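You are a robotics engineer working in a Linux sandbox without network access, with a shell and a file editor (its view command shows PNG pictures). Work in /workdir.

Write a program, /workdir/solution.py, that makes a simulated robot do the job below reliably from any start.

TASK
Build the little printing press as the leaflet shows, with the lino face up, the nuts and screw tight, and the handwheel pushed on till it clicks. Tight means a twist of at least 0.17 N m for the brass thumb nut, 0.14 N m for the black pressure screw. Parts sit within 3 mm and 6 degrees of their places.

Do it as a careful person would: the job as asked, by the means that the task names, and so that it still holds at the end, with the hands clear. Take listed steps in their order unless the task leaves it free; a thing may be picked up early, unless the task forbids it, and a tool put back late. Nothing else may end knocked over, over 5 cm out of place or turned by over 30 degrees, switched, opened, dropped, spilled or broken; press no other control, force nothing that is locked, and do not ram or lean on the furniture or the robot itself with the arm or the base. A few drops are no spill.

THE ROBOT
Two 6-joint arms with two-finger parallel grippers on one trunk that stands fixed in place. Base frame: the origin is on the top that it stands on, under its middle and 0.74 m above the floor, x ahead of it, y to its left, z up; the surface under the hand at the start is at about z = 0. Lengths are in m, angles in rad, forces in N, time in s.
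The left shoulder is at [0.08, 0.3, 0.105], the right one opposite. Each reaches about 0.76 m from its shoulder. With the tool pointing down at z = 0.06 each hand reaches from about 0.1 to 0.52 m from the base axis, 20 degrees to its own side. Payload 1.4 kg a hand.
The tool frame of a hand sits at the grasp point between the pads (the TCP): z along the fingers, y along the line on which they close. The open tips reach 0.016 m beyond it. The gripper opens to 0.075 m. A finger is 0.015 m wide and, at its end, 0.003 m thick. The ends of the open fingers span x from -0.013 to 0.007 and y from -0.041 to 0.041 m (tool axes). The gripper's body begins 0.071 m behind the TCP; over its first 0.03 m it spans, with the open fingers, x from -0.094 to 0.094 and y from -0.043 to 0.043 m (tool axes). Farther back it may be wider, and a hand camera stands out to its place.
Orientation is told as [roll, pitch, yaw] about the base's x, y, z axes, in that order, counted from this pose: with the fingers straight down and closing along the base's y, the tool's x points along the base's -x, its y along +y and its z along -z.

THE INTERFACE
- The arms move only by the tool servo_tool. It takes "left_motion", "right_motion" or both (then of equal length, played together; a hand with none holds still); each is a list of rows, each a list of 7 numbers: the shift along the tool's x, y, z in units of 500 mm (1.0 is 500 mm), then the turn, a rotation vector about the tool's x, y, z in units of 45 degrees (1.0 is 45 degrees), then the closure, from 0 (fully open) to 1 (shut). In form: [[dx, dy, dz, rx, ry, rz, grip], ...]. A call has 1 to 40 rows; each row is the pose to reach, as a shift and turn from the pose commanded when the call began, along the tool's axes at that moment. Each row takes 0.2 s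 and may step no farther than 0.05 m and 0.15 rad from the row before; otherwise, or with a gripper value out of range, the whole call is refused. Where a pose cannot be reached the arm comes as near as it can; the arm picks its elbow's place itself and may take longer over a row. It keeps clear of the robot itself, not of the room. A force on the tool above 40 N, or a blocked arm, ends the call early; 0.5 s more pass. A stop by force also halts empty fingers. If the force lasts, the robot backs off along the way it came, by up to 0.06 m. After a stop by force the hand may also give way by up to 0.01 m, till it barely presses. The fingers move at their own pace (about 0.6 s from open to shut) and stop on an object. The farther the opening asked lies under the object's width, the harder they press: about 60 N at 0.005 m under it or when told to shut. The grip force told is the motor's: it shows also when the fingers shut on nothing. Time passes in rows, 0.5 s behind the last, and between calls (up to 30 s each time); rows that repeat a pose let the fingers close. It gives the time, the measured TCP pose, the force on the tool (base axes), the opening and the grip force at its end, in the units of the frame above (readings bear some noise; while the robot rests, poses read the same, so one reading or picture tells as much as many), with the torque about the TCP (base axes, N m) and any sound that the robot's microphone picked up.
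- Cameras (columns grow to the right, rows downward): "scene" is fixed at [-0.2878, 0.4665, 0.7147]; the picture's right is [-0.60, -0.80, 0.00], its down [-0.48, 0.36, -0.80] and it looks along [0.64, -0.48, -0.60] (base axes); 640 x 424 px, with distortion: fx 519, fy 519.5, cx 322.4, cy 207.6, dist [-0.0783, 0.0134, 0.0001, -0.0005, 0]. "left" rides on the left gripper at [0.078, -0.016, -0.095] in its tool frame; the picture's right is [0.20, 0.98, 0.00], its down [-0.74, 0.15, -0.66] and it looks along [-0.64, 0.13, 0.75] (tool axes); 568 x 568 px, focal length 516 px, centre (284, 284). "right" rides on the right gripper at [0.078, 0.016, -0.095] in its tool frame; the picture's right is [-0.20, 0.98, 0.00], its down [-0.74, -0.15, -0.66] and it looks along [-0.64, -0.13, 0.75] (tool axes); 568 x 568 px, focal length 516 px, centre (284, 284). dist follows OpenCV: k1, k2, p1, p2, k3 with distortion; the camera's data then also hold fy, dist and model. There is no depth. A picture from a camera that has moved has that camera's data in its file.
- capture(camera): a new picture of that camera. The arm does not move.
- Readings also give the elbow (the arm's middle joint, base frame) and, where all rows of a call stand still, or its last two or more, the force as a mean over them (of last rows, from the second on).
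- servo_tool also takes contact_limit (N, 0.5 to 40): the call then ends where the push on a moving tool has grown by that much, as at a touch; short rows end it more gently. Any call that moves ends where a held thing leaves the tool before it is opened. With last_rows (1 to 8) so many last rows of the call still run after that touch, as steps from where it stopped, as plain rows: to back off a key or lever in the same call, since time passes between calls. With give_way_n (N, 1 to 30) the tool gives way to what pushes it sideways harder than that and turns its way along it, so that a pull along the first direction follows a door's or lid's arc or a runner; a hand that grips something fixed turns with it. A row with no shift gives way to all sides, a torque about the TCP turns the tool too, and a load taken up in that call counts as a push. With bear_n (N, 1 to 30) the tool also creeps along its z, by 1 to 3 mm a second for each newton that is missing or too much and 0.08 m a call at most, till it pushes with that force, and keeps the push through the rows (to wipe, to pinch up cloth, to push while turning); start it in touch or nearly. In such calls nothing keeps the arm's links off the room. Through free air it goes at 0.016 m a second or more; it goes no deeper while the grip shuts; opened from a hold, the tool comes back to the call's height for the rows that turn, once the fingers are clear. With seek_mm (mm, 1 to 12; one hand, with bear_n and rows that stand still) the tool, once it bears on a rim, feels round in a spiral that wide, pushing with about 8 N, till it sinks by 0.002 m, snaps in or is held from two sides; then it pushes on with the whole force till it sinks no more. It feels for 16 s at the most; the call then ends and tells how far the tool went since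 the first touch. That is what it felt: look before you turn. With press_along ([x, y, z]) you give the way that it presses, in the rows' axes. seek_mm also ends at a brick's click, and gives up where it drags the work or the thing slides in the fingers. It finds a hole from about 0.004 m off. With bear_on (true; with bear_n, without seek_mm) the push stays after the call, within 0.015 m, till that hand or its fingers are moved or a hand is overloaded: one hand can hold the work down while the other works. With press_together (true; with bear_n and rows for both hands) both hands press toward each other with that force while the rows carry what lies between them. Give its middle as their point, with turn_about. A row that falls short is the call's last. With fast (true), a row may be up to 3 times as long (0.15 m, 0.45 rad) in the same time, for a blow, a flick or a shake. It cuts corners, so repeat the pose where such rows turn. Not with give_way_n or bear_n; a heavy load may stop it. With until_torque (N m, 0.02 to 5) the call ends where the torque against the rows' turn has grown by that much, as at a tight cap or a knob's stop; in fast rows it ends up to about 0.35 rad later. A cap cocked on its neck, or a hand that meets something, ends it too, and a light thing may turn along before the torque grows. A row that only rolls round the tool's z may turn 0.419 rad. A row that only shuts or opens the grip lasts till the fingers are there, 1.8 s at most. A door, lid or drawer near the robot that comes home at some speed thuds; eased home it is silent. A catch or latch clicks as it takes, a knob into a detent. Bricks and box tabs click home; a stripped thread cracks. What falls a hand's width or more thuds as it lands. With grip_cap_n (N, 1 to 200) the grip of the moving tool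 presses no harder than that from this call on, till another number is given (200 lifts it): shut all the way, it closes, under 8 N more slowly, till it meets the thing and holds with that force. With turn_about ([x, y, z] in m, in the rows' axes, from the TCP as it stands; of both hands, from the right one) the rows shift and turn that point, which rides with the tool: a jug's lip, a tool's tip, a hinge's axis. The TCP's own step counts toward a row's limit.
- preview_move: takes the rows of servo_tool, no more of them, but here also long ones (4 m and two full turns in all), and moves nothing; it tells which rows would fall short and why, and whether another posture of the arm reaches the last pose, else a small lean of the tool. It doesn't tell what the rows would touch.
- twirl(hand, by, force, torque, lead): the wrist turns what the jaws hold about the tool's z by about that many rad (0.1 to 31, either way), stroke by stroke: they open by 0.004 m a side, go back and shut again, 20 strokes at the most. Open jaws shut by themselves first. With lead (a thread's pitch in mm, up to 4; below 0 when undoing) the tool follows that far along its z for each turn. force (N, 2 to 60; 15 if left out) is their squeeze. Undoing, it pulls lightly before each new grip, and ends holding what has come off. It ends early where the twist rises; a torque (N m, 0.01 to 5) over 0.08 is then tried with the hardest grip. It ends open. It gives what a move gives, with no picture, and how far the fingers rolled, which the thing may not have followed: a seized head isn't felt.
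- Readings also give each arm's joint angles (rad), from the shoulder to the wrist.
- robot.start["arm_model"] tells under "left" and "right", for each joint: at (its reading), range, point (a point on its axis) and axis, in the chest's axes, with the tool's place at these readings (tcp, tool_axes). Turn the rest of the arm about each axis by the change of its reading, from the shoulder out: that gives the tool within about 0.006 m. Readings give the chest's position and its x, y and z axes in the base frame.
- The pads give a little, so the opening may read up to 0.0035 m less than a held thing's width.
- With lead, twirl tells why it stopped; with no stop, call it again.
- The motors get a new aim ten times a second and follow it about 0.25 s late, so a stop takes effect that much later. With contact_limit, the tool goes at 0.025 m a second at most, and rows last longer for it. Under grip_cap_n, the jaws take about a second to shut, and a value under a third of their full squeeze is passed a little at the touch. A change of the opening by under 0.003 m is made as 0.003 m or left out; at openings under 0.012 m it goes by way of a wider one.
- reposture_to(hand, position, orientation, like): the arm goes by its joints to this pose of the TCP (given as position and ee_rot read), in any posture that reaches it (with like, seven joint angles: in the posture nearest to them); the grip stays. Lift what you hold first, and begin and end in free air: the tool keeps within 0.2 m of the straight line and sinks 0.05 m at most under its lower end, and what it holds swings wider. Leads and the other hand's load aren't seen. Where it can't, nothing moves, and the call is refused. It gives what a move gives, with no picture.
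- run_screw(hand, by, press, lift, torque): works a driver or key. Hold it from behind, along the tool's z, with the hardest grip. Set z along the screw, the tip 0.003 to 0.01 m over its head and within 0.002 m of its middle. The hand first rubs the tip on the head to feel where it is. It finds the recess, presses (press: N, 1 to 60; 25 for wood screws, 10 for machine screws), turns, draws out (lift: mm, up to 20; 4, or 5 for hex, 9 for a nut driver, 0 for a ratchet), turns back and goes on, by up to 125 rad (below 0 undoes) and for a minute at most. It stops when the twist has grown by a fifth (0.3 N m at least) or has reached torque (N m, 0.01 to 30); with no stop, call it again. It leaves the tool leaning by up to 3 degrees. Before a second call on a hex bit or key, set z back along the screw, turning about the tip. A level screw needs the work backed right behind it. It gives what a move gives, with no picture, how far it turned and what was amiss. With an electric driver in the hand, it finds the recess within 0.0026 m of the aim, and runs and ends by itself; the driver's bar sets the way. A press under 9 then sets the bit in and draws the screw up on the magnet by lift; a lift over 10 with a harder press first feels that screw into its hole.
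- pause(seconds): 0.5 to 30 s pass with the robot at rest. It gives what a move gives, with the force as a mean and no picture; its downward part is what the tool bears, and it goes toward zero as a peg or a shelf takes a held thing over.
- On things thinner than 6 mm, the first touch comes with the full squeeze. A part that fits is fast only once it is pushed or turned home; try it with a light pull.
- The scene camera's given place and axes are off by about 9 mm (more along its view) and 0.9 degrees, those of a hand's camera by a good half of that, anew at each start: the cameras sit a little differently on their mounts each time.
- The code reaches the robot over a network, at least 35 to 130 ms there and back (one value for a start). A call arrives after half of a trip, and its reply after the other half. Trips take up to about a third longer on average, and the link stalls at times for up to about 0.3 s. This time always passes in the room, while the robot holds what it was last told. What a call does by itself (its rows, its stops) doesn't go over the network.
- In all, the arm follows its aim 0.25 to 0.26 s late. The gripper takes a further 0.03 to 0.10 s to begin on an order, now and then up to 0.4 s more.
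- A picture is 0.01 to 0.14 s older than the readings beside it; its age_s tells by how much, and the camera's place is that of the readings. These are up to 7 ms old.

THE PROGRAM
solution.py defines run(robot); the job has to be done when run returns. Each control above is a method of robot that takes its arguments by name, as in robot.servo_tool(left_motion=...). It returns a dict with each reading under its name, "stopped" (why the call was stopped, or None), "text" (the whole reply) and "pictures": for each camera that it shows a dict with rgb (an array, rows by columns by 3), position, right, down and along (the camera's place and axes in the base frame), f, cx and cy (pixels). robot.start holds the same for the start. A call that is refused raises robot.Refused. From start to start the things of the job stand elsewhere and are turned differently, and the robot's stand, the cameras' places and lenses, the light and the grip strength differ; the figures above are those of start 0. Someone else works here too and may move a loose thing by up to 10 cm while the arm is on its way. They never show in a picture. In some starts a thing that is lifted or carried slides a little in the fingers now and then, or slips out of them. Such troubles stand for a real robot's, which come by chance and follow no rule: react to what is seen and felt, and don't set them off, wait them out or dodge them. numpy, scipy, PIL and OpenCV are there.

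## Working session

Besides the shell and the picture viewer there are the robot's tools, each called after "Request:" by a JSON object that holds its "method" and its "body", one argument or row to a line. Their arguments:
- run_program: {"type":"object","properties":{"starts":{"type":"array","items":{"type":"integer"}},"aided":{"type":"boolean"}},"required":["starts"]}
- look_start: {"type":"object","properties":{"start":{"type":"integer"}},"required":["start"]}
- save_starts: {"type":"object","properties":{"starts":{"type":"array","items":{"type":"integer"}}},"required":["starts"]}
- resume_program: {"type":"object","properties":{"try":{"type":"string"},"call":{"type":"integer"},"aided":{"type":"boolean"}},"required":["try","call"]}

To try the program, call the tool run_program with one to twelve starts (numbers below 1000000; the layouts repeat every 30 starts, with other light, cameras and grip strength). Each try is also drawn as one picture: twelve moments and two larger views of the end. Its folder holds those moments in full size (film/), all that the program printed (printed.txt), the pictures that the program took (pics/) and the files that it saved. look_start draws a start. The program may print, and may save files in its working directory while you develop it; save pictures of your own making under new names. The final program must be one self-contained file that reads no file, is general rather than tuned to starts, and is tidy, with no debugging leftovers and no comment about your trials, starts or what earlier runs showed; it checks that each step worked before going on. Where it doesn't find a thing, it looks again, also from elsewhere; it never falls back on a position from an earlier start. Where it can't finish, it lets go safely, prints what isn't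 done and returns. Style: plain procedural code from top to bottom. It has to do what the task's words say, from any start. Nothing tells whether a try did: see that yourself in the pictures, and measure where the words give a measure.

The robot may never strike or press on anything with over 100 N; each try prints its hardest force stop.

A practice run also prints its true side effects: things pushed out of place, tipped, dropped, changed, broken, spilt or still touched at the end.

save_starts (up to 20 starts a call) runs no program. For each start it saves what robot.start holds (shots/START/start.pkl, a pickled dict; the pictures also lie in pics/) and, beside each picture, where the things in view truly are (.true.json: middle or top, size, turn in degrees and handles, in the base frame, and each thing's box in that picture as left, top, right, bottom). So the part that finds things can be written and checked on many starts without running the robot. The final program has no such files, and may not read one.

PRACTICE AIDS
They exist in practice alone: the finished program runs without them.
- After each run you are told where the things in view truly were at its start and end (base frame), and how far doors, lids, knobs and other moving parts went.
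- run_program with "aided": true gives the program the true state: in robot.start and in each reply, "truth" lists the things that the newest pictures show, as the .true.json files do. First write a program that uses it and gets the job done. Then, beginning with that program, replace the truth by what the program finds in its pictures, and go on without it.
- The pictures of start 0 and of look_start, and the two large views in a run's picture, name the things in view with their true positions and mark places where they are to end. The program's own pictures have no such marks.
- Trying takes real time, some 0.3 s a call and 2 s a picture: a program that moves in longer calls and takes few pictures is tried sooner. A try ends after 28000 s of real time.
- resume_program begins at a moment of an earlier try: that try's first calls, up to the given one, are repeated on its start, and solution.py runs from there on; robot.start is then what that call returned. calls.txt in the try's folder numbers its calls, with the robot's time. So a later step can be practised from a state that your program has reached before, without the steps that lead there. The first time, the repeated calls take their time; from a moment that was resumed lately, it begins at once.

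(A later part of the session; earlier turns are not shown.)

View /workdir/pics/sc0.png

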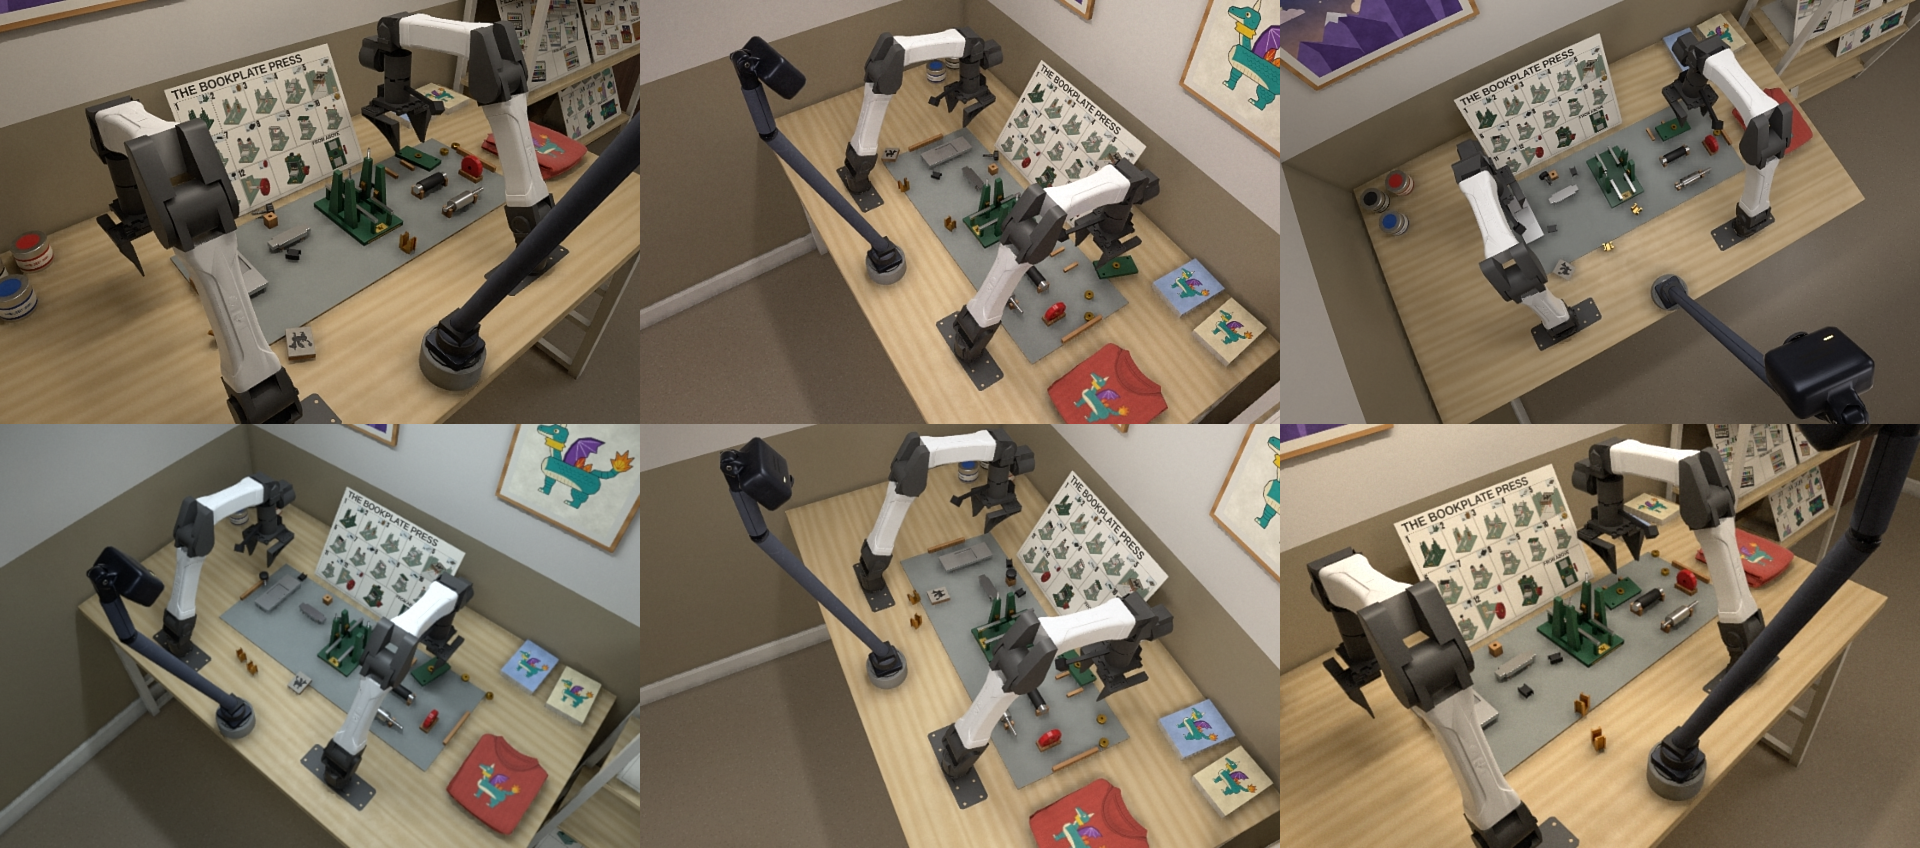

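View /workdir/pics/sc1.png

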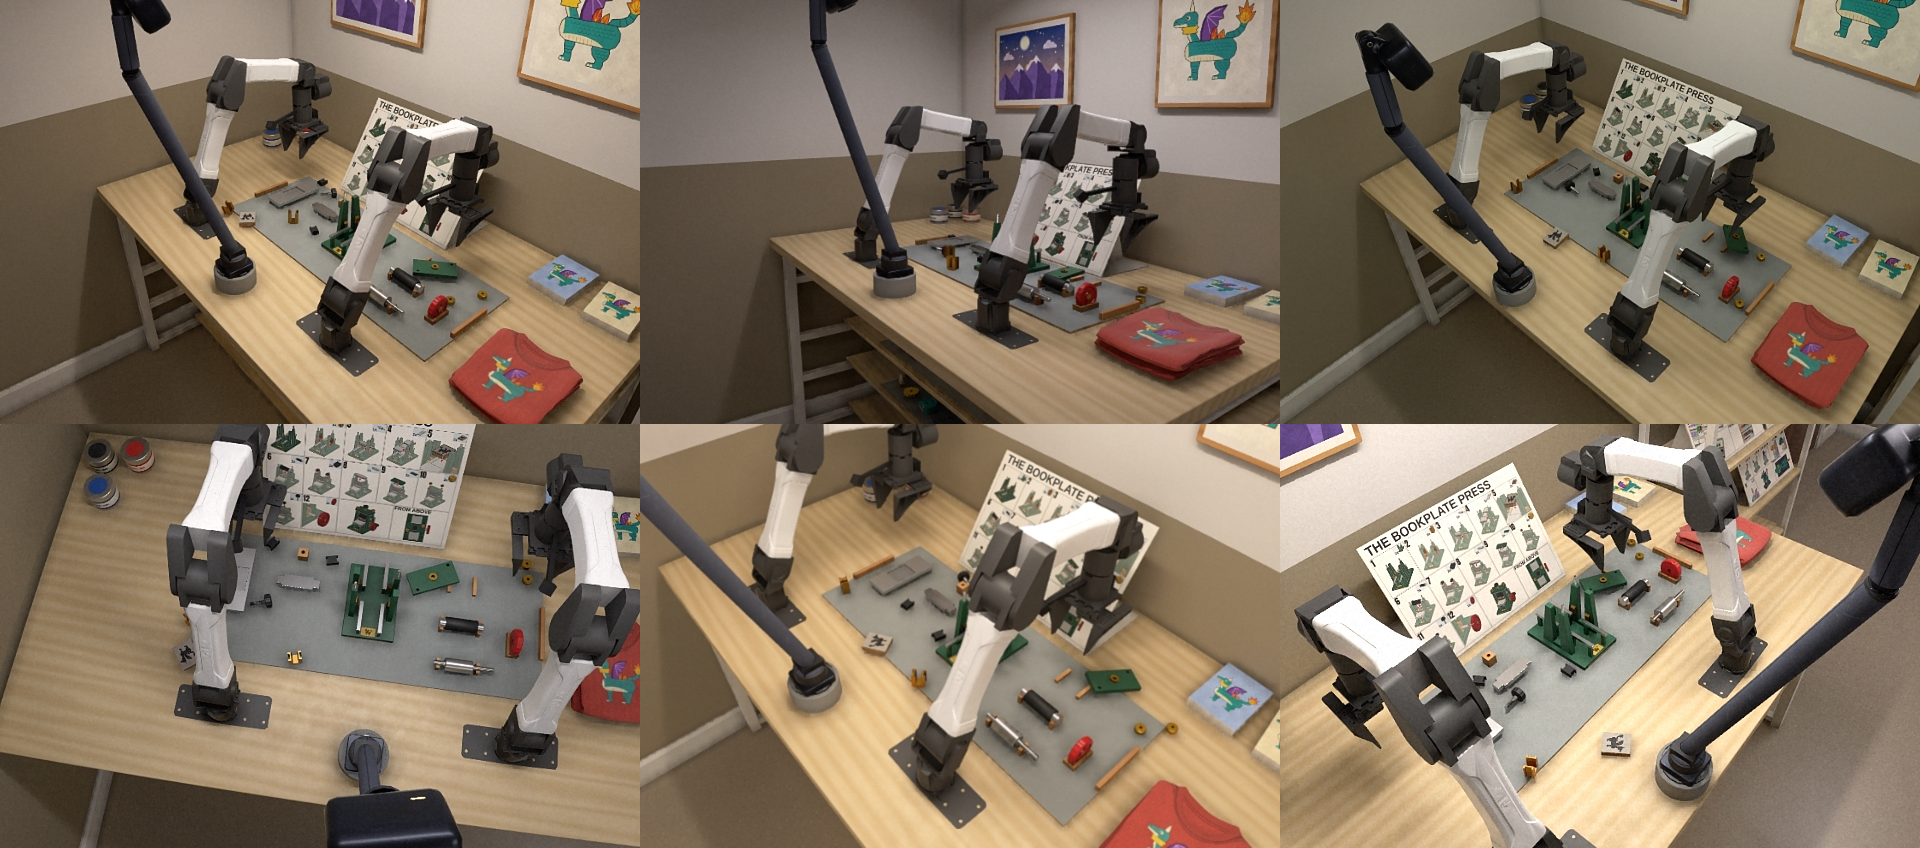

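```bash
cd /workdir; cat > tools_ls.py <<'E'
import json,glob,numpy as np,pickle,collections
A=collections.defaultdict(list)
for s in range(30):
    T={}
    for c in ['scene','left','right']:
        for t in json.load(open(f'shots/{s}/pics/000_{c}.true.json'))['things']:
            T[(t['name'],tuple(t['centre']))]=t
    N={t['name']:t for t in T.values()}
    if 'press frame' in N: F=np.array(N['press frame']['centre'])
    elif 'press parts board' in N: F=np.array(N['press parts board']['centre'])+[0.02,0,0]
    else: F=np.array(N['red handwheel']['centre'])+[0.054,0.312,0]
    print(s,F[:2].round(3), N.get('press frame',{}).get('yaw'),end=' | ')
    for t in T.values():
        A[t['name']].append((s,*(np.array(t['centre'])-F)[:2],*t['centre'],t['yaw'],t['tilt']))
print()
for n,v in A.items():
    v=np.array(v)
    print(n,len(v),'rel x %.3f..%.3f y %.3f..%.3f abs x %.3f..%.3f y %.3f..%.3f'%(v[:,1].min(),v[:,1].max(),v[:,2].min(),v[:,2].max(),v[:,3].min(),v[:,3].max(),v[:,4].min(),v[:,4].max()))
    print('    z/tilt(start):',' '.join('%d/%d(%d)'%(r[5]*1000,r[7],r[0]) for r in v) if len(set(v[:,7]))>1 else (set(v[:,5]),set(v[:,7])))
E
python3 tools_ls.py
```

```text
0 [ 0.38 -0.13] -90.0 | 1 [ 0.33 -0.03] -90.0 | 2 [ 0.38 -0.03] -90.0 | 3 [ 0.38 -0.08] -90.0 | 4 [ 0.33 -0.03] -90.0 | 5 [ 0.38 -0.13] -90.0 | 6 [ 0.33 -0.08] -90.0 | 7 [ 0.33 -0.03] -90.0 | 8 [ 0.38 -0.08] -90.0 | 9 [0.33 0.02] None | 10 [ 0.33 -0.13] -90.0 | 11 [ 0.38 -0.13] -90.0 | 12 [ 0.38 -0.03] -90.0 | 13 [ 0.38 -0.13] -90.0 | 14 [ 0.33 -0.08] -90.0 | 15 [ 0.38 -0.13] -90.0 | 16 [ 0.38 -0.03] -90.0 | 17 [0.38 0.02] None | 18 [0.38 0.02] None | 19 [ 0.38 -0.03] -90.0 | 20 [ 0.38 -0.13] -90.0 | 21 [ 0.38 -0.08] -90.0 | 22 [ 0.33 -0.08] -90.0 | 23 [0.38 0.07] None | 24 [ 0.38 -0.03] -90.0 | 25 [0.38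 0.07] -90.0 | 26 [ 0.38 -0.13] None | 27 [ 0.38 -0.13] -90.0 | 28 [ 0.33 -0.08] -90.0 | 29 [ 0.38 -0.03] -90.0 | 
bronze fork bearing 59 rel x -0.293..-0.072 y -0.030..0.407 abs x 0.056..0.301 y -0.147..0.399
    z/tilt(start): 21/34(0) 24/0(0) 24/0(1) 24/0(1) 18/0(2) 24/0(2) 18/0(3) 18/0(3) 19/11(4) 18/0(4) 18/0(5) 24/0(5) 24/0(6) 20/22(6) 24/0(7) 24/0(7) 24/0(8) 24/0(8) 24/0(9) 24/0(9) 24/0(10) 24/0(10) 24/0(11) 9/90(12) 24/0(12) 20/23(13) 24/0(13) 24/0(14) 24/0(14) 18/0(15) 18/0(15) 24/0(16) 24/0(16) 24/0(17) 18/0(17) 18/0(18) 18/0(18) 9/90(19) 24/0(19) 19/10(20) 9/90(20) 14/90(21) 18/0(21) 18/0(22) 24/0(22) 24/0(23) 24/0(23) 24/0(24) 24/0(24) 18/0(25) 24/0(25) 18/0(26) 24/0(26) 18/0(27) 18/0(27) 24/0(28) 18/0(28) 24/0(29) 18/0(29)
black pressure block 56 rel x -0.067..0.128 y -0.117..0.367 abs x 0.266..0.508 y -0.237..0.337
    z/tilt(start): ({np.float64(0.014)}, {np.float64(0.0)})
steel roller 30 rel x -0.120..-0.120 y -0.207..-0.207 abs x 0.210..0.260 y -0.337..-0.137
    z/tilt(start): ({np.float64(0.026)}, {np.float64(90.0)})
press bed 30 rel x 0.010..0.010 y 0.300..0.300 abs x 0.340..0.390 y 0.170..0.370
    z/tilt(start): ({np.float64(0.021)}, {np.float64(0.0)})
lino block 28 rel x -0.250..-0.072 y -0.009..0.388 abs x 0.130..0.308 y -0.050..0.394
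    z/tilt(start): 10/5(0) 11/8(1) 11/8(2) 10/9(3) 13/0(4) 13/0(6) 10/7(8) 12/10(9) 13/0(10) 7/0(11) 7/0(12) 13/0(13) 7/0(14) 12/9(15) 7/0(16) 13/0(17) 13/0(18) 7/0(19) 11/9(20) 7/0(21) 11/8(22) 13/0(23) 13/0(24) 13/0(25) 7/0(26) 13/0(27) 11/8(28) 13/0(29)
black rubber roller 29 rel x -0.030..-0.030 y -0.195..-0.195 abs x 0.300..0.350 y -0.325..-0.125
    z/tilt(start): ({np.float64(0.026)}, {np.float64(90.0)})
steel yoke 30 rel x 0.020..0.020 y 0.165..0.165 abs x 0.350..0.400 y 0.035..0.235
    z/tilt(start): ({np.float64(0.021)}, {np.float64(0.0)})
green bridge plate 29 rel x 0.039..0.172 y -0.298..-0.118 abs x 0.376..0.552 y -0.408..-0.107
    z/tilt(start): 13/0(0) 11/4(1) 21/9(2) 23/0(3) 18/15(4) 21/18(5) 23/0(6) 13/0(7) 20/14(8) 19/6(9) 15/9(10) 23/0(11) 19/13(13) 22/15(14) 16/9(15) 12/5(16) 19/13(17) 21/19(18) 11/4(19) 18/5(20) 23/0(21) 13/0(22) 21/18(23) 22/21(24) 12/4(25) 11/3(26) 11/4(27) 23/14(28) 19/12(29)
brass thumb nut 59 rel x -0.068..0.145 y -0.393..-0.303 abs x 0.312..0.525 y -0.523..-0.248
    z/tilt(start): 7/0(0) 13/0(0) 13/0(1) 13/0(1) 13/0(2) 7/0(2) 10/45(3) 13/0(3) 13/0(4) 13/0(4) 13/0(5) 13/0(5) 13/0(6) 13/0(6) 13/0(7) 13/0(7) 13/0(8) 13/0(8) 13/0(9) 7/0(9) 7/0(10) 13/0(10) 13/0(11) 13/0(11) 13/0(12) 13/0(12) 13/0(13) 13/0(13) 8/7(14) 13/0(14) 13/0(15) 13/0(15) 7/0(16) 13/0(16) 10/52(17) 13/0(17) 13/0(18) 13/0(18) 13/0(19) 13/0(19) 7/0(20) 10/49(20) 13/0(21) 13/0(21) 8/8(22) 13/0(22) 7/0(23) 13/0(23) 13/0(24) 13/0(24) 13/0(25) 13/0(25) 13/0(26) 13/0(26) 13/0(27) 13/0(28) 11/90(28) 13/0(29) 8/7(29)
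black pressure screw 29 rel x -0.072..0.129 y 0.164..0.366 abs x 0.258..0.506 y 0.034..0.310
    z/tilt(start): 21/90(0) 21/90(1) 21/90(2) 30/0(3) 30/0(4) 21/90(6) 21/90(7) 21/90(8) 21/90(9) 21/90(10) 21/90(11) 21/90(12) 21/90(13) 21/90(14) 21/90(15) 21/90(16) 21/90(17) 30/0(18) 15/90(19) 21/90(20) 21/90(21) 21/90(22) 21/90(23) 21/90(24) 21/90(25) 21/90(26) 21/90(27) 21/90(28) 21/90(29)
red handwheel 30 rel x -0.056..-0.054 y -0.312..-0.312 abs x 0.276..0.326 y -0.442..-0.242
    z/tilt(start): ({np.float64(0.034)}, {np.float64(90.0)})
press frame 25 rel x 0.000..0.000 y 0.000..0.000 abs x 0.330..0.380 y -0.130..0.070
    z/tilt(start): ({np.float64(0.079)}, {np.float64(0.0)})
press parts board 23 rel x -0.020..-0.020 y 0.000..0.000 abs x 0.310..0.360 y -0.130..-0.030
    z/tilt(start): ({np.float64(0.015)}, {np.float64(0.0)})
blue postcard pack 4 rel x 0.282..0.282 y -0.430..-0.430 abs x 0.612..0.612 y -0.460..-0.410
    z/tilt(start): ({np.float64(0.011)}, {np.float64(0.0)})
blue relief ink can 6 rel x 0.182..0.182 y 0.660..0.660 abs x 0.562..0.562 y 0.530..0.580
    z/tilt(start): ({np.float64(0.027)}, {np.float64(0.0)})
press leaflet 2 rel x 0.245..0.251 y 0.018..0.060 abs x 0.581..0.625 y -0.112..0.080
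    z/tilt(start): ({np.float64(0.133)}, {np.float64(0.0)})
folded red t-shirt 11 rel x -0.080..-0.070 y -0.535..-0.531 abs x 0.300..0.310 y -0.665..-0.461
    z/tilt(start): ({np.float64(0.031), np.float64(0.01)}, {np.float64(0.0)})
```

```bash
cd /workdir; cat > solution.py <<'E'
import numpy as np, cv2, json
from scipy.spatial.transform import Rotation as Rot
R0=np.diag([-1.,1,-1])
def rpy2R(e): return Rot.from_euler('xyz',e).as_matrix()@R0
def R2rpy(R): return Rot.from_matrix(R@R0).as_euler('xyz')
def run(robot):
    s=robot.start
    cmd={h:(np.array(s[h+'_position']),rpy2R(s[h+'_ee_rot'])) for h in('left','right')}
    def move(h,p,R,g=0):
        p0,Ra=cmd[h]; p=np.array(p,float)
        d=Ra.T@(p-p0); rv=Rot.from_matrix(Ra.T@R).as_rotvec()
        n=int(max(np.linalg.norm(d)/0.04,np.linalg.norm(rv)/0.12))+1
        rows=[[*(d*k/n/0.5),*(rv*k/n/(np.pi/4)),g] for k in range(1,n+1)]
        r=robot.servo_tool(**{h+'_motion':rows+rows[-1:]})
        cmd[h]=(p,R)
        print(h,p,R2rpy(R).round(3),'->',r[h+'_position'],r[h+'_ee_rot'],r['stopped'],list(r['pictures']))
        return r
    print([m for m in dir(robot) if not m.startswith('_')])
    r=move('left',[0.36,0.3,0.25],rpy2R([0,0,0]))
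    print(r['text'])
    r=move('right',[0.36,-0.35,0.25],rpy2R([0,0,0]))
    for y in (0.10,-0.02):
      for z in (0.33,0.25):
        r=move('left',[0.46,y,z],rpy2R([0,-0.5,-0.13]))
        r=robot.capture(camera='left')
    print(r['text'],r.keys())
    move('left',[0.36,0.3,0.25],rpy2R([0,0,0]))
    for y in (-0.06,-0.16):
      for z in (0.33,0.25):
        r=move('right',[0.46,y,z],rpy2R([0,-0.5,0.13]))
        r=robot.capture(camera='right')
E
```

```text
(no output)
```

Request:
{"method": "run_program", "body": {
  "starts": [2],
  "aided": true
}}

```text
start 2: the program ran to its end; ended at 17 s after 19 calls; force stops 0; side effects: none; picture: runs/004_start2/film.png
truly, at the start (base frame, m): bronze fork bearing middle [0.198, 0.091, 0.018], turned 169.0 degrees; black pressure block middle [0.323, 0.212, 0.014], turned -17.0 degrees; bronze fork bearing middle [0.255, -0.035, 0.024], turned 109.0 degrees; black pressure block middle [0.452, 0.075, 0.014], turned -96.0 degrees; steel roller middle [0.26, -0.237, 0.026], turned 149.0 degrees; press bed middle [0.39, 0.27, 0.021], turned -90.0 degrees; lino block middle [0.199, 0.234, 0.011], turned -56.0 degrees; black rubber roller middle [0.35, -0.225, 0.026], turned 170.0 degrees; steel yoke middle [0.4, 0.135, 0.021], turned -90.0 degrees; green bridge plate middle [0.432, -0.269, 0.021], turned 90.0 degrees; brass thumb nut middle [0.356, -0.387, 0.013], turned 161.0 degrees; brass thumb nut middle [0.525, -0.388, 0.007], turned 13.0 degrees; black pressure screw middle [0.466, 0.159, 0.021], turned -169.0 degrees; red handwheel middle [0.326, -0.342, 0.034], turned -180.0 degrees; press frame middle [0.38, -0.03, 0.079], turned -90.0 degrees; press parts board middle [0.36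, -0.03, 0.015], turned -90.0 degrees
truly, at the end (base frame, m): bronze fork bearing middle [0.198, 0.091, 0.018], turned 169.0 degrees; black pressure block middle [0.323, 0.212, 0.014], turned -17.0 degrees; bronze fork bearing middle [0.255, -0.035, 0.024], turned 109.0 degrees; black pressure block middle [0.452, 0.075, 0.014], turned -96.0 degrees; steel roller middle [0.26, -0.237, 0.026], turned 149.0 degrees; press bed middle [0.39, 0.27, 0.021], turned -90.0 degrees; lino block middle [0.199, 0.234, 0.011], turned -56.0 degrees; black rubber roller middle [0.35, -0.225, 0.026], turned 170.0 degrees; steel yoke middle [0.4, 0.135, 0.021], turned -90.0 degrees; green bridge plate middle [0.432, -0.269, 0.021], turned 90.0 degrees; brass thumb nut middle [0.356, -0.387, 0.013], turned 161.0 degrees; brass thumb nut middle [0.525, -0.388, 0.007], turned 13.0 degrees; black pressure screw middle [0.466, 0.159, 0.021], turned -169.0 degrees; red handwheel middle [0.326, -0.342, 0.034], turned -180.0 degrees; press frame middle [0.38, -0.03, 0.079], turned -90.0 degrees; press parts board middle [0.36, -0.03, 0.015], turned -90.0 degrees
['Refused', 'start']
left [0.36 0.3  0.25] [0. 0. 0.] -> [0.385, 0.2958, 0.151] [-0.007, 0.023, 0.002] None []
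time: 1.0
left_position: [0.385, 0.2958, 0.151]
left_ee_rot: [-0.007, 0.023, 0.002]
left_wrist_force: [-1.0, 1.7, -2.3]
left_wrist_torque: [-0.05, -0.05, -0.02]
left_gripper_width: 0.075
left_grasp_force: 0.1
left_joint angles: [0.009, 0.414, 0.0, 1.225, 1.525, 1.564, 0.009]
left_elbow: [0.186, 0.299, 0.3471]
left hand out of reach, approached as far as the arm can: row 2 (row 2: joint 4 at its end (1 is at the shoulder); short by 0.029 m and 0.0 rad)
right_position: [0.3971, -0.2957, 0.1245]
right_ee_rot: [0.003, 0.014, -0.005]
right_wrist_force: [0.2, -0.3, -0.4]
right_wrist_torque: [-0.01, 0.0, 0.0]
right_gripper_width: 0.075
right_grasp_force: 0.1
right_joint angles: [0.009, 0.445, 0.0, 1.285, 1.428, 1.567, 0.014]
right_elbow: [0.1931, -0.2988, 0.343]
left joints allow a turn about the tool's z of: [2.094, -2.094]
chest position: [0.0, -0.0002, 0.1048]
chest axes: [[1.0, 0.0, 0.0], [0.0, 1.0, 0.0], [0.0, 0.0, 1.0]]
right [ 0.36 -0.35  0.25] [0. 0. 0.] -> [0.386, -0.3097, 0.1485] [0.004, 0.029, -0.007] None []
left [0.46 0.1  0.33] [ 0.   -0.5  -0.13] -> [0.4633, 0.1391, 0.2236] [-0.023, -0.403, -0.098] None []
left [0.46 0.1  0.25] [ 0.   -0.5  -0.13] -> [0.4585, 0.139, 0.1394] [-0.016, -0.386, -0.098] None []
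left [ 0.46 -0.02  0.33] [ 0.   -0.5  -0.13] -> [0.4628, 0.0639, 0.1929] [-0.023, -0.402, -0.096] None []
left [ 0.46 -0.02  0.25] [ 0.   -0.5  -0.13] -> [0.4562, 0.0624, 0.1048] [-0.014, -0.384, -0.099] None []
taken dict_keys(['stopped', 'text', 'taken', 'truth', 'pictures'])
left [0.36 0.3  0.25] [0. 0. 0.] -> [0.3442, 0.3784, 0.1206] [-0.005, 0.087, 0.028] None []
right [ 0.46 -0.06  0.33] [ 0.   -0.5   0.13] -> [0.4393, -0.1596, 0.1997] [0.017, -0.27, 0.063] None []
right [ 0.46 -0.06  0.25] [ 0.   -0.5   0.13] -> [0.4211, -0.1582, 0.1159] [0.011, -0.249, 0.065] None []
right [ 0.46 -0.16  0.33] [ 0.   -0.5   0.13] -> [0.4328, -0.2556, 0.2006] [0.007, -0.271, 0.06] None []
right [ 0.46 -0.16  0.25] [ 0.   -0.5   0.13] -> [0.4154, -0.2564, 0.1199] [0.005, -0.251, 0.061] None []
```

```bash
cd /workdir; ls -R runs/004_start2; cat runs/004_start2/calls.txt | cut -c1-200
```

```text
runs/004_start2:
calls.txt
film
film.png
pics
printed.txt
solution.py

runs/004_start2/film:
00_0s.png
01_0s.png
02_5s.png
03_5s.png
04_5s.png
05_11s.png
06_11s.png
07_16s.png
08_16s.png
09_16s.png
10_17s.png
11_17s.png

runs/004_start2/pics:
000_left.json
000_left.png
000_right.json
000_right.png
000_scene.json
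000_scene.png
004_left.json
004_left.png
007_left.json
007_left.png
009_left.json
009_left.png
011_left.json
011_left.png
015_right.json
015_right.png
017_right.json
017_right.png
019_right.json
019_right.png
022_right.json
022_right.png
1 1.0 s servo_tool
2 2.0 s servo_tool
3 3.6 s servo_tool
4 3.7 s capture
5 5.1 s servo_tool
6 5.2 s capture
7 6.4 s servo_tool
8 6.5 s capture
9 7.9 s servo_tool
10 8.0 s capture
11 10.7 s servo_tool
12 12.4 s servo_tool
13 12.5 s capture
14 13.9 s servo_tool
15 14.0 s capture
16 15.6 s servo_tool
17 15.7 s capture
18 17.1 s servo_tool
19 17.2 s capture
```

View /workdir/runs/004_start2/film.png

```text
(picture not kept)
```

```bash
cd /workdir; mkdir -p dev; cat > dev/kin.py <<'E'
import numpy as np, pickle
from scipy.spatial.transform import Rotation as Rot
R0=np.diag([-1.,1,-1])
def rpy2R(e): return Rot.from_euler('xyz',e).as_matrix()@R0
def R2rpy(R): return Rot.from_matrix(R@R0).as_euler('xyz')
def rod(a,t):
    K=np.array([[0,-a[2],a[1]],[a[2],0,-a[0]],[-a[1],a[0],0]])
    return np.eye(3)+np.sin(t)*K+(1-np.cos(t))*K@K
J=[0,1,3,4,5,6]
class Arm:
    def __init__(s,m,chest):
        s.at=np.array(m['at'])[J]; s.rng=np.array(m['range'])[J]
        s.pt=np.array(m['point'])[J]+chest; s.ax=np.array(m['axis'])[J]; s.ax/=np.linalg.norm(s.ax,axis=1)[:,None]
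        s.tcp=np.array(m['tcp'])+chest; s.R=Rot.from_matrix(np.array(m['tool_axes']).T).as_matrix()
    def fk(s,q,jac=False):
        R=np.eye(3);t=np.zeros(3);P=[];A=[]
        for i in range(6):
            P.append(R@s.pt[i]+t);A.append(R@s.ax[i])
            Ri=rod(s.ax[i],q[i]-s.at[i])
            t=t+R@(s.pt[i]-Ri@s.pt[i]);R=R@Ri
        p=R@s.tcp+t
        if jac:
            P=np.array(P);A=np.array(A)
            return p,R@s.R,np.vstack([np.cross(A,p-P).T,A.T]),P,A
        return p,R@s.R
    def ik(s,p,R,q=None):
        q=(s.at if q is None else q).copy()
        for _ in range(60):
            pp,RR,Jm,_,_=s.fk(q,True)
            e=np.r_[p-pp,Rot.from_matrix(R@RR.T).as_rotvec()]
            if np.abs(e).max()<1e-6: return q,True
            d=np.linalg.solve(Jm.T@Jm+1e-6*np.eye(6),Jm.T@e)
            q+=d*min(1,0.4/np.abs(d).max())
        return q,False
    def margin(s,q): return np.minimum(q-s.rng[:,0],s.rng[:,1]-q)
def load(n=0):
    d=pickle.load(open(f'/workdir/shots/{n}/start.pkl','rb'))
    return {h:Arm(d['arm_model'][h],np.array(d['chest position'])) for h in('left','right')}
if __name__=='__main__':
    A=load(); a=A['left']
    for n in range(0,6):
        b=load(n)['left']; p,R,Jm,P,Ax=b.fk(np.array([0,0,np.pi/2,np.pi/2,np.pi/2,0]),True); print(n,p.round(4),R2rpy(R).round(4)); 
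        if n==0: print(P.round(4),Ax.round(3))
    for pitch in (0,-0.1,-0.2,-0.35,-0.5):
        out=[]
        for r in np.arange(0.06,0.6,0.04):
            zs=[z for z in np.arange(0,0.45,0.005) for q,ok in [a.ik(np.array([0.06+r,0.3,z]),rpy2R([0,pitch,0]))] if ok and a.margin(q).min()>0]
            out.append('%.2f:%s'%(r,'%.3f-%.3f'%(min(zs),max(zs)) if zs else '-'))
        print(pitch,' '.join(out))
E
python3 dev/kin.py
```

```text
0 [0.2809 0.3    0.1888] [-0.0001 -0.0001 -0.    ]
[[0.0599 0.3    0.0641]
 [0.0799 0.3    0.105 ]
 [0.0799 0.3    0.369 ]
 [0.3249 0.3    0.4291]
 [0.3644 0.3    0.3551]
 [0.3249 0.3001 0.3197]] [[ 0.  0. -1.]
 [-0.  1.  0.]
 [-0.  1. -0.]
 [-0.  1.  0.]
 [ 1. -0.  0.]
 [-0.  0.  1.]]
1 [0.2811 0.3    0.1888] [-0.0001 -0.0001 -0.0001]
2 [0.2809 0.2998 0.1885] [-0.0001  0.0001 -0.0001]
3 [0.2811 0.3    0.1888] [ 0.     -0.     -0.0001]
4 [0.281  0.3    0.1887] [-0.      0.0001  0.    ]
5 [0.281  0.3    0.1888] [-0.0001 -0.      0.0001]
0 0.06:0.000-0.120 0.10:0.000-0.145 0.14:0.000-0.165 0.18:0.000-0.175 0.22:0.000-0.180 0.26:0.000-0.175 0.30:0.000-0.165 0.34:0.000-0.150 0.38:0.000-0.125 0.42:0.000-0.090 0.46:0.000-0.030 0.50:- 0.54:- 0.58:-
-0.1 0.06:0.000-0.125 0.10:0.000-0.160 0.14:0.000-0.180 0.18:0.000-0.190 0.22:0.000-0.200 0.26:0.000-0.200 0.30:0.000-0.190 0.34:0.000-0.180 0.38:0.000-0.160 0.42:0.000-0.130 0.46:0.000-0.080 0.50:- 0.54:- 0.58:-
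-0.2 0.06:0.000-0.135 0.10:0.000-0.170 0.14:0.000-0.195 0.18:0.000-0.210 0.22:0.000-0.220 0.26:0.000-0.220 0.30:0.000-0.220 0.34:0.000-0.210 0.38:0.000-0.190 0.42:0.000-0.165 0.46:0.000-0.125 0.50:0.000-0.060 0.54:- 0.58:-
-0.35 0.06:0.000-0.150 0.10:0.000-0.190 0.14:0.000-0.220 0.18:0.000-0.240 0.22:0.000-0.255 0.26:0.000-0.260 0.30:0.000-0.260 0.34:0.000-0.250 0.38:0.000-0.235 0.42:0.000-0.215 0.46:0.000-0.185 0.50:0.000-0.135 0.54:0.000-0.055 0.58:-
-0.5 0.06:0.000-0.165 0.10:0.000-0.220 0.14:0.000-0.250 0.18:0.000-0.275 0.22:0.000-0.290 0.26:0.000-0.295 0.30:0.000-0.300 0.34:0.000-0.295 0.38:0.000-0.280 0.42:0.000-0.265 0.46:0.000-0.235 0.50:0.000-0.190 0.54:0.000-0.135 0.58:0.000-0.050
```

```bash
cd /workdir; cat > dev/lib0.py <<'E'
import numpy as np, cv2, json, pickle, time
from scipy.spatial.transform import Rotation as Rot
R0=np.diag([-1.,1,-1])
def rpy2R(e): return Rot.from_euler('xyz',e).as_matrix()@R0
def R2rpy(R): return Rot.from_matrix(R@R0).as_euler('xyz')
def rod(a,t):
    K=np.array([[0,-a[2],a[1]],[a[2],0,-a[0]],[-a[1],a[0],0]])
    return np.eye(3)+np.sin(t)*K+(1-np.cos(t))*K@K
J=[0,1,3,4,5,6]
class Arm:
    def __init__(s,m,chest):
        s.at=np.array(m['at'])[J]; s.rng=np.array(m['range'])[J]
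        s.pt=np.array(m['point'])[J]+chest; s.ax=np.array(m['axis'])[J]; s.ax/=np.linalg.norm(s.ax,axis=1)[:,None]
        s.tcp=np.array(m['tcp'])+chest; s.R=Rot.from_matrix(np.array(m['tool_axes']).T).as_matrix()
    def fk(s,q,jac=False):
        R=np.eye(3);t=np.zeros(3);P=[];A=[]
        for i in range(6):
            P.append(R@s.pt[i]+t);A.append(R@s.ax[i])
            Ri=rod(s.ax[i],q[i]-s.at[i])
            t=t+R@(s.pt[i]-Ri@s.pt[i]);R=R@Ri
        p=R@s.tcp+t
        if jac:
            P=np.array(P);A=np.array(A)
            return p,R@s.R,np.vstack([np.cross(A,p-P).T,A.T]),P,A
        return p,R@s.R
    def ik(s,p,R,q=None):
        q=(s.at if q is None else q).copy()
        for _ in range(60):
            pp,RR,Jm,_,_=s.fk(q,True)
            e=np.r_[p-pp,Rot.from_matrix(R@RR.T).as_rotvec()]
            if np.abs(e).max()<1e-6: return q,True
            d=np.linalg.solve(Jm.T@Jm+1e-6*np.eye(6),Jm.T@e)
            q+=d*min(1,0.4/np.abs(d).max())
        return q,False
    def margin(s,q): return np.minimum(q-s.rng[:,0],s.rng[:,1]-q)
class Bot:
    def __init__(s,robot):
        s.r=robot; s.last=robot.start; st=robot.start
        s.arm={h:Arm(st['arm_model'][h],np.array(st['chest position'])) for h in('left','right')}
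        s.cmd={h:(np.array([0.4,0.295*(1 if h=='left' else -1),0.125]),rpy2R([0,0,0])) for h in('left','right')}
        s.g={'left':0,'right':0}; s.log=[]; s.shots=[]
    def q(s,h): return np.array(s.last[h+'_joint angles'])[J]
    def pose(s,h): return np.array(s.last[h+'_position']),rpy2R(s.last[h+'_ee_rot'])
    def rows(s,h,poses,g=None,**kw):
        if g is not None: s.g[h]=g
        for i in range(0,len(poses),40):
            p0,Ra=s.cmd[h]
            rows=[[*(Ra.T@(p-p0)/0.5),*(Rot.from_matrix(Ra.T@R).as_rotvec()/(np.pi/4)),s.g[h]] for p,R in poses[i:i+40]]
            r=s.r.servo_tool(**{h+'_motion':[[float(x) for x in a] for a in rows]},**kw); s.last=r
            s.cmd[h]=poses[i:i+40][-1]
            s.log.append(dict(h=h,cmd=s.cmd[h],r={k:v for k,v in r.items() if k!='pictures'}))
            if r['stopped'] or 'out of reach' in r['text']: print('STOP',r['stopped'],[l for l in r['text'].split('\n') if 'reach' in l])
        return r
    def jmove(s,h,p,R,g=None,hold=1):
        a=s.arm[h]; q0,_=a.ik(*s.cmd[h],s.q(h)); q1,ok=a.ik(np.array(p,float),R,q0)
        if not ok or a.margin(q1).min()<0.005: print('UNREACH',h,p,R2rpy(R).round(2),q1.round(2)); return None
        n=1
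        while True:
            P=[a.fk(q0+(q1-q0)*k/n) for k in range(n+1)]
            if max(max(np.linalg.norm(u[0]-v[0])/0.04,Rot.from_matrix(u[1].T@v[1]).magnitude()/0.12) for u,v in zip(P,P[1:]))<1: break
            n+=1
        return s.rows(h,P[1:]+P[-1:]*hold,g)
    def lmove(s,h,p,R=None,g=None,step=0.03,hold=1,**kw):
        p0,Ra=s.cmd[h]; R=Ra if R is None else R; p=np.array(p,float)
        rv=Rot.from_matrix(Ra.T@R).as_rotvec()
        n=int(max(np.linalg.norm(p-p0)/step,np.linalg.norm(rv)/0.12))+1
        P=[(p0+(p-p0)*k/n,Ra@Rot.from_rotvec(rv*k/n).as_matrix()) for k in range(1,n+1)]
        return s.rows(h,P+P[-1:]*hold,g,**kw)
    def shot(s,h,tag=''):
        r=s.r.capture(camera=h); pic=r['pictures'][h]
        d=dict(tag=tag,h=h,pic={k:v for k,v in pic.items()},truth=r.get('truth'),read={k:v for k,v in s.last.items() if k not in('pictures','truth')},cmd=s.cmd.get(h))
        s.shots.append(d); return d
    def save(s):
        pickle.dump(dict(log=s.log,shots=s.shots,start={k:v for k,v in s.r.start.items()}),open('data.pkl','wb'))
CAMP={'left':np.array([0.078,-0.016,-0.095]),'right':np.array([0.078,0.016,-0.095])}
def radial(h,p,pitch,roll_z=0):
    """tool leaning outward from the arm's base by pitch, turned about its own z"""
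    az=np.arctan2(p[1]-(0.3 if h=='left' else -0.3),p[0]-0.06)
    return rpy2R([0,-pitch,az])@rod([0,0,1],roll_z)
E
cat dev/lib0.py > solution.py; cat >> solution.py <<'E'
def run(robot):
    b=Bot(robot)
    b.jmove('right',[0.3,-0.4,0.25],rpy2R([0,-0.5,-0.3]))
    for y in (0.12,0.02):
      for z in (0.32,0.22):
        b.jmove('left',[0.51,y,z],rpy2R([0,-0.8,-0.35])@rod([0,0,1],0.0)); b.shot('left')
        print(b.cmd['left'][0],b.last['left_position'],b.last['left_ee_rot'])
    b.jmove('left',[0.3,0.4,0.25],rpy2R([0,-0.5,0.3]))
    for y in (-0.16,-0.08):
      for z in (0.32,0.22):
        b.jmove('right',[0.51,y,z],rpy2R([0,-0.8,0.3])); b.shot('right')
        print(b.cmd['right'][0],b.last['right_position'],b.last['right_ee_rot'])
    b.save()
E
```

```text
(no output)
```

Request:
{"method": "run_program", "body": {
  "starts": [2],
  "aided": true
}}

```text
start 2: the program ran to its end; ended at 15 s after 14 calls; force stops 0; side effects: none; picture: runs/005_start2/film.png
truly, at the start (base frame, m): bronze fork bearing middle [0.198, 0.091, 0.018], turned 169.0 degrees; black pressure block middle [0.323, 0.212, 0.014], turned -17.0 degrees; bronze fork bearing middle [0.255, -0.035, 0.024], turned 109.0 degrees; black pressure block middle [0.452, 0.075, 0.014], turned -96.0 degrees; steel roller middle [0.26, -0.237, 0.026], turned 149.0 degrees; press bed middle [0.39, 0.27, 0.021], turned -90.0 degrees; lino block middle [0.199, 0.234, 0.011], turned -56.0 degrees; black rubber roller middle [0.35, -0.225, 0.026], turned 170.0 degrees; steel yoke middle [0.4, 0.135, 0.021], turned -90.0 degrees; green bridge plate middle [0.432, -0.269, 0.021], turned 90.0 degrees; brass thumb nut middle [0.356, -0.387, 0.013], turned 161.0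 degrees; brass thumb nut middle [0.525, -0.388, 0.007], turned 13.0 degrees; black pressure screw middle [0.466, 0.159, 0.021], turned -169.0 degrees; red handwheel middle [0.326, -0.342, 0.034], turned -180.0 degrees; press frame middle [0.38, -0.03, 0.079], turned -90.0 degrees; press parts board middle [0.36, -0.03, 0.015], turned -90.0 degrees
truly, at the end (base frame, m): bronze fork bearing middle [0.198, 0.091, 0.018], turned 169.0 degrees; black pressure block middle [0.323, 0.212, 0.014], turned -17.0 degrees; bronze fork bearing middle [0.255, -0.035, 0.024], turned 109.0 degrees; black pressure block middle [0.452, 0.075, 0.014], turned -96.0 degrees; steel roller middle [0.26, -0.237, 0.026], turned 149.0 degrees; press bed middle [0.39, 0.27, 0.021], turned -90.0 degrees; lino block middle [0.199, 0.234, 0.011], turned -56.0 degrees; black rubber roller middle [0.35, -0.225, 0.026], turned 170.0 degrees; steel yoke middle [0.4, 0.135, 0.021], turned -90.0 degrees; green bridge plate middle [0.432, -0.269, 0.021], turned 90.0 degrees; black pressure screw middle [0.466, 0.159, 0.021], turned -169.0 degrees; red handwheel middle [0.326, -0.342, 0.034], turned -180.0 degrees; press frame middle [0.38, -0.03, 0.079], turned -90.0 degrees; press leaflet middle [0.627, 0.069, 0.133], turned -90.0 degrees; press parts board middle [0.36, -0.03, 0.015], turned -90.0 degrees; blue relief ink can middle [0.562, 0.63, 0.027], turned -90.0 degrees
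UNREACH left [0.51, 0.12, 0.32] [ 0.   -0.8  -0.35] [0.39 0.54 0.48 1.32 1.6  0.03]
[0.4   0.295 0.125] [0.3962, 0.2955, 0.121] [-0.009, 0.011, 0.0]
[0.50999998 0.12000001 0.21999998] [0.506, 0.1226, 0.2059] [-0.021, -0.765, -0.337]
UNREACH left [0.51, 0.02, 0.32] [ 0.   -0.8  -0.35] [0.6  0.62 0.46 1.27 1.75 0.17]
[0.50999998 0.12000001 0.21999998] [0.506, 0.1226, 0.2059] [-0.021, -0.765, -0.337]
[0.51 0.02 0.22] [0.5066, 0.0226, 0.2184] [-0.021, -0.797, -0.344]
UNREACH right [0.51, -0.16, 0.32] [-0.  -0.8  0.3] [0.3  0.7  0.12 1.52 1.57 0.  ]
[ 0.3  -0.4   0.25] [0.2997, -0.401, 0.2484] [-0.005, -0.475, -0.302]
[ 0.50999998 -0.16000002  0.21999995] [0.5045, -0.1639, 0.217] [0.007, -0.775, 0.295]
UNREACH right [0.51, -0.08, 0.32] [-0.  -0.8  0.3] [0.49 0.54 0.53 1.27 1.71 0.13]
[ 0.50999998 -0.16000002  0.21999995] [0.5045, -0.1639, 0.217] [0.007, -0.775, 0.295]
[ 0.50999977 -0.08000008  0.21999981] [0.5089, -0.083, 0.2189] [0.014, -0.796, 0.293]
```

```bash
cd /workdir; ls runs/005_start2; python3 -c "
import pickle,cv2,numpy as np
d=pickle.load(open('runs/005_start2/data.pkl','rb'))
S=d['shots']
ims=[S[i]['pic']['rgb'][::-1,::-1,::-1] for i in (1,3,5,7)]
cv2.imwrite('pics/a.png',np.vstack([np.hstack(ims[:2]),np.hstack(ims[2:])]))
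"
```

```text
calls.txt
data.pkl
film
film.png
pics
printed.txt
solution.py
```

View /workdir/pics/a.png

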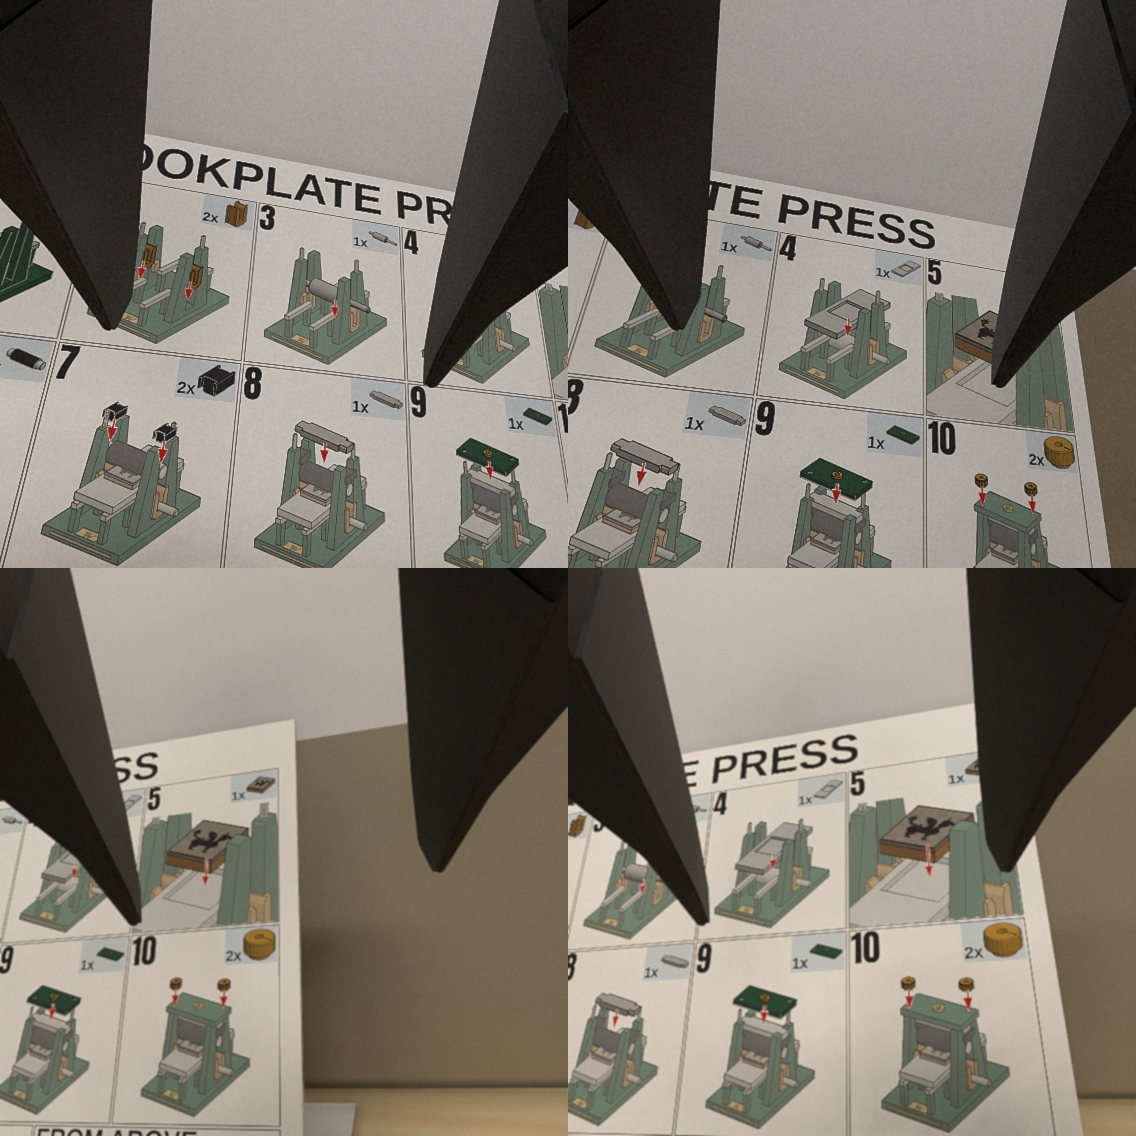

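```bash
cd /workdir; cat dev/lib0.py > solution.py; cat >> solution.py <<'E'
def run(robot):
    b=Bot(robot)
    b.jmove('right',[0.3,-0.4,0.25],rpy2R([0,-0.5,-0.3]))
    for y,z,pi in ((0.22,0.27,0.75),(0.22,0.2,0.7),(0.22,0.13,0.55),(0.13,0.13,0.55),(0.13,0.2,0.45),(0.03,0.19,0.4),(-0.04,0.19,0.42)):
        b.jmove('left',[0.52 if y>0.1 else 0.5,y,z],rpy2R([0,-pi,-0.2])); b.shot('left')
    for y,z,pi in ((0.13,0.27,0.75),(0.0,0.25,0.75)):
        b.jmove('left',[0.52,y,z],rpy2R([0,-pi,-0.2])); b.shot('left')
    b.save()
E
```

```text
(no output)
```

Request:
{"method": "run_program", "body": {
  "starts": [2],
  "aided": true
}}

```text
start 2: the program ran to its end; ended at 11 s after 15 calls; force stops 0; side effects: none; picture: runs/006_start2/film.png
truly, at the start (base frame, m): bronze fork bearing middle [0.198, 0.091, 0.018], turned 169.0 degrees; black pressure block middle [0.323, 0.212, 0.014], turned -17.0 degrees; bronze fork bearing middle [0.255, -0.035, 0.024], turned 109.0 degrees; black pressure block middle [0.452, 0.075, 0.014], turned -96.0 degrees; steel roller middle [0.26, -0.237, 0.026], turned 149.0 degrees; press bed middle [0.39, 0.27, 0.021], turned -90.0 degrees; lino block middle [0.199, 0.234, 0.011], turned -56.0 degrees; black rubber roller middle [0.35, -0.225, 0.026], turned 170.0 degrees; steel yoke middle [0.4, 0.135, 0.021], turned -90.0 degrees; green bridge plate middle [0.432, -0.269, 0.021], turned 90.0 degrees; brass thumb nut middle [0.356, -0.387, 0.013], turned 161.0 degrees; brass thumb nut middle [0.525, -0.388, 0.007], turned 13.0 degrees; black pressure screw middle [0.466, 0.159, 0.021], turned -169.0 degrees; red handwheel middle [0.326, -0.342, 0.034], turned -180.0 degrees; press frame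 middle [0.38, -0.03, 0.079], turned -90.0 degrees; press parts board middle [0.36, -0.03, 0.015], turned -90.0 degrees
truly, at the end (base frame, m): bronze fork bearing middle [0.198, 0.091, 0.018], turned 169.0 degrees; black pressure block middle [0.323, 0.212, 0.014], turned -17.0 degrees; bronze fork bearing middle [0.255, -0.035, 0.024], turned 109.0 degrees; black pressure block middle [0.452, 0.075, 0.014], turned -96.0 degrees; steel roller middle [0.26, -0.237, 0.026], turned 149.0 degrees; press bed middle [0.39, 0.27, 0.021], turned -90.0 degrees; lino block middle [0.199, 0.234, 0.011], turned -56.0 degrees; black rubber roller middle [0.35, -0.225, 0.026], turned 170.0 degrees; steel yoke middle [0.4, 0.135, 0.021], turned -90.0 degrees; green bridge plate middle [0.432, -0.269, 0.021], turned 90.0 degrees; brass thumb nut middle [0.356, -0.387, 0.013], turned 161.0 degrees; brass thumb nut middle [0.525, -0.388, 0.007], turned 13.0 degrees; black pressure screw middle [0.466, 0.159, 0.021], turned -169.0 degrees; red handwheel middle [0.326, -0.342, 0.034], turned -180.0 degrees; press leaflet middle [0.627, 0.069, 0.133], turned -90.0 degrees; folded red t-shirt middle [0.3, -0.565, 0.031], turned -89.0 degrees
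UNREACH left [0.52, 0.13, 0.2] [ 0.   -0.45 -0.2 ] [0.36 0.87 0.27 1.56 1.64 0.15]
UNREACH left [0.5, 0.03, 0.19] [ 0.  -0.4 -0.2] [0.57 0.87 0.39 1.51 1.71 0.34]
UNREACH left [0.5, -0.04, 0.19] [ 0.   -0.42 -0.2 ] [0.68 0.91 0.39 1.47 1.76 0.44]
UNREACH left [0.52, 0.0, 0.25] [ 0.   -0.75 -0.2 ] [ 0.64  1.01 -0.08  1.51  1.87  0.33]
```

```bash
cd /workdir; python3 -c "
import pickle,cv2,numpy as np
d=pickle.load(open('runs/006_start2/data.pkl','rb'))
S=d['shots']
ims=[cv2.resize(S[i]['pic']['rgb'][::-1,::-1,::-1],None,fx=1.3,fy=1.3,interpolation=cv2.INTER_CUBIC) for i in (0,1,2,3)]
cv2.imwrite('pics/a.png',np.vstack([np.hstack(ims[:2]),np.hstack(ims[2:])]))
"
```

```text
(no output)
```

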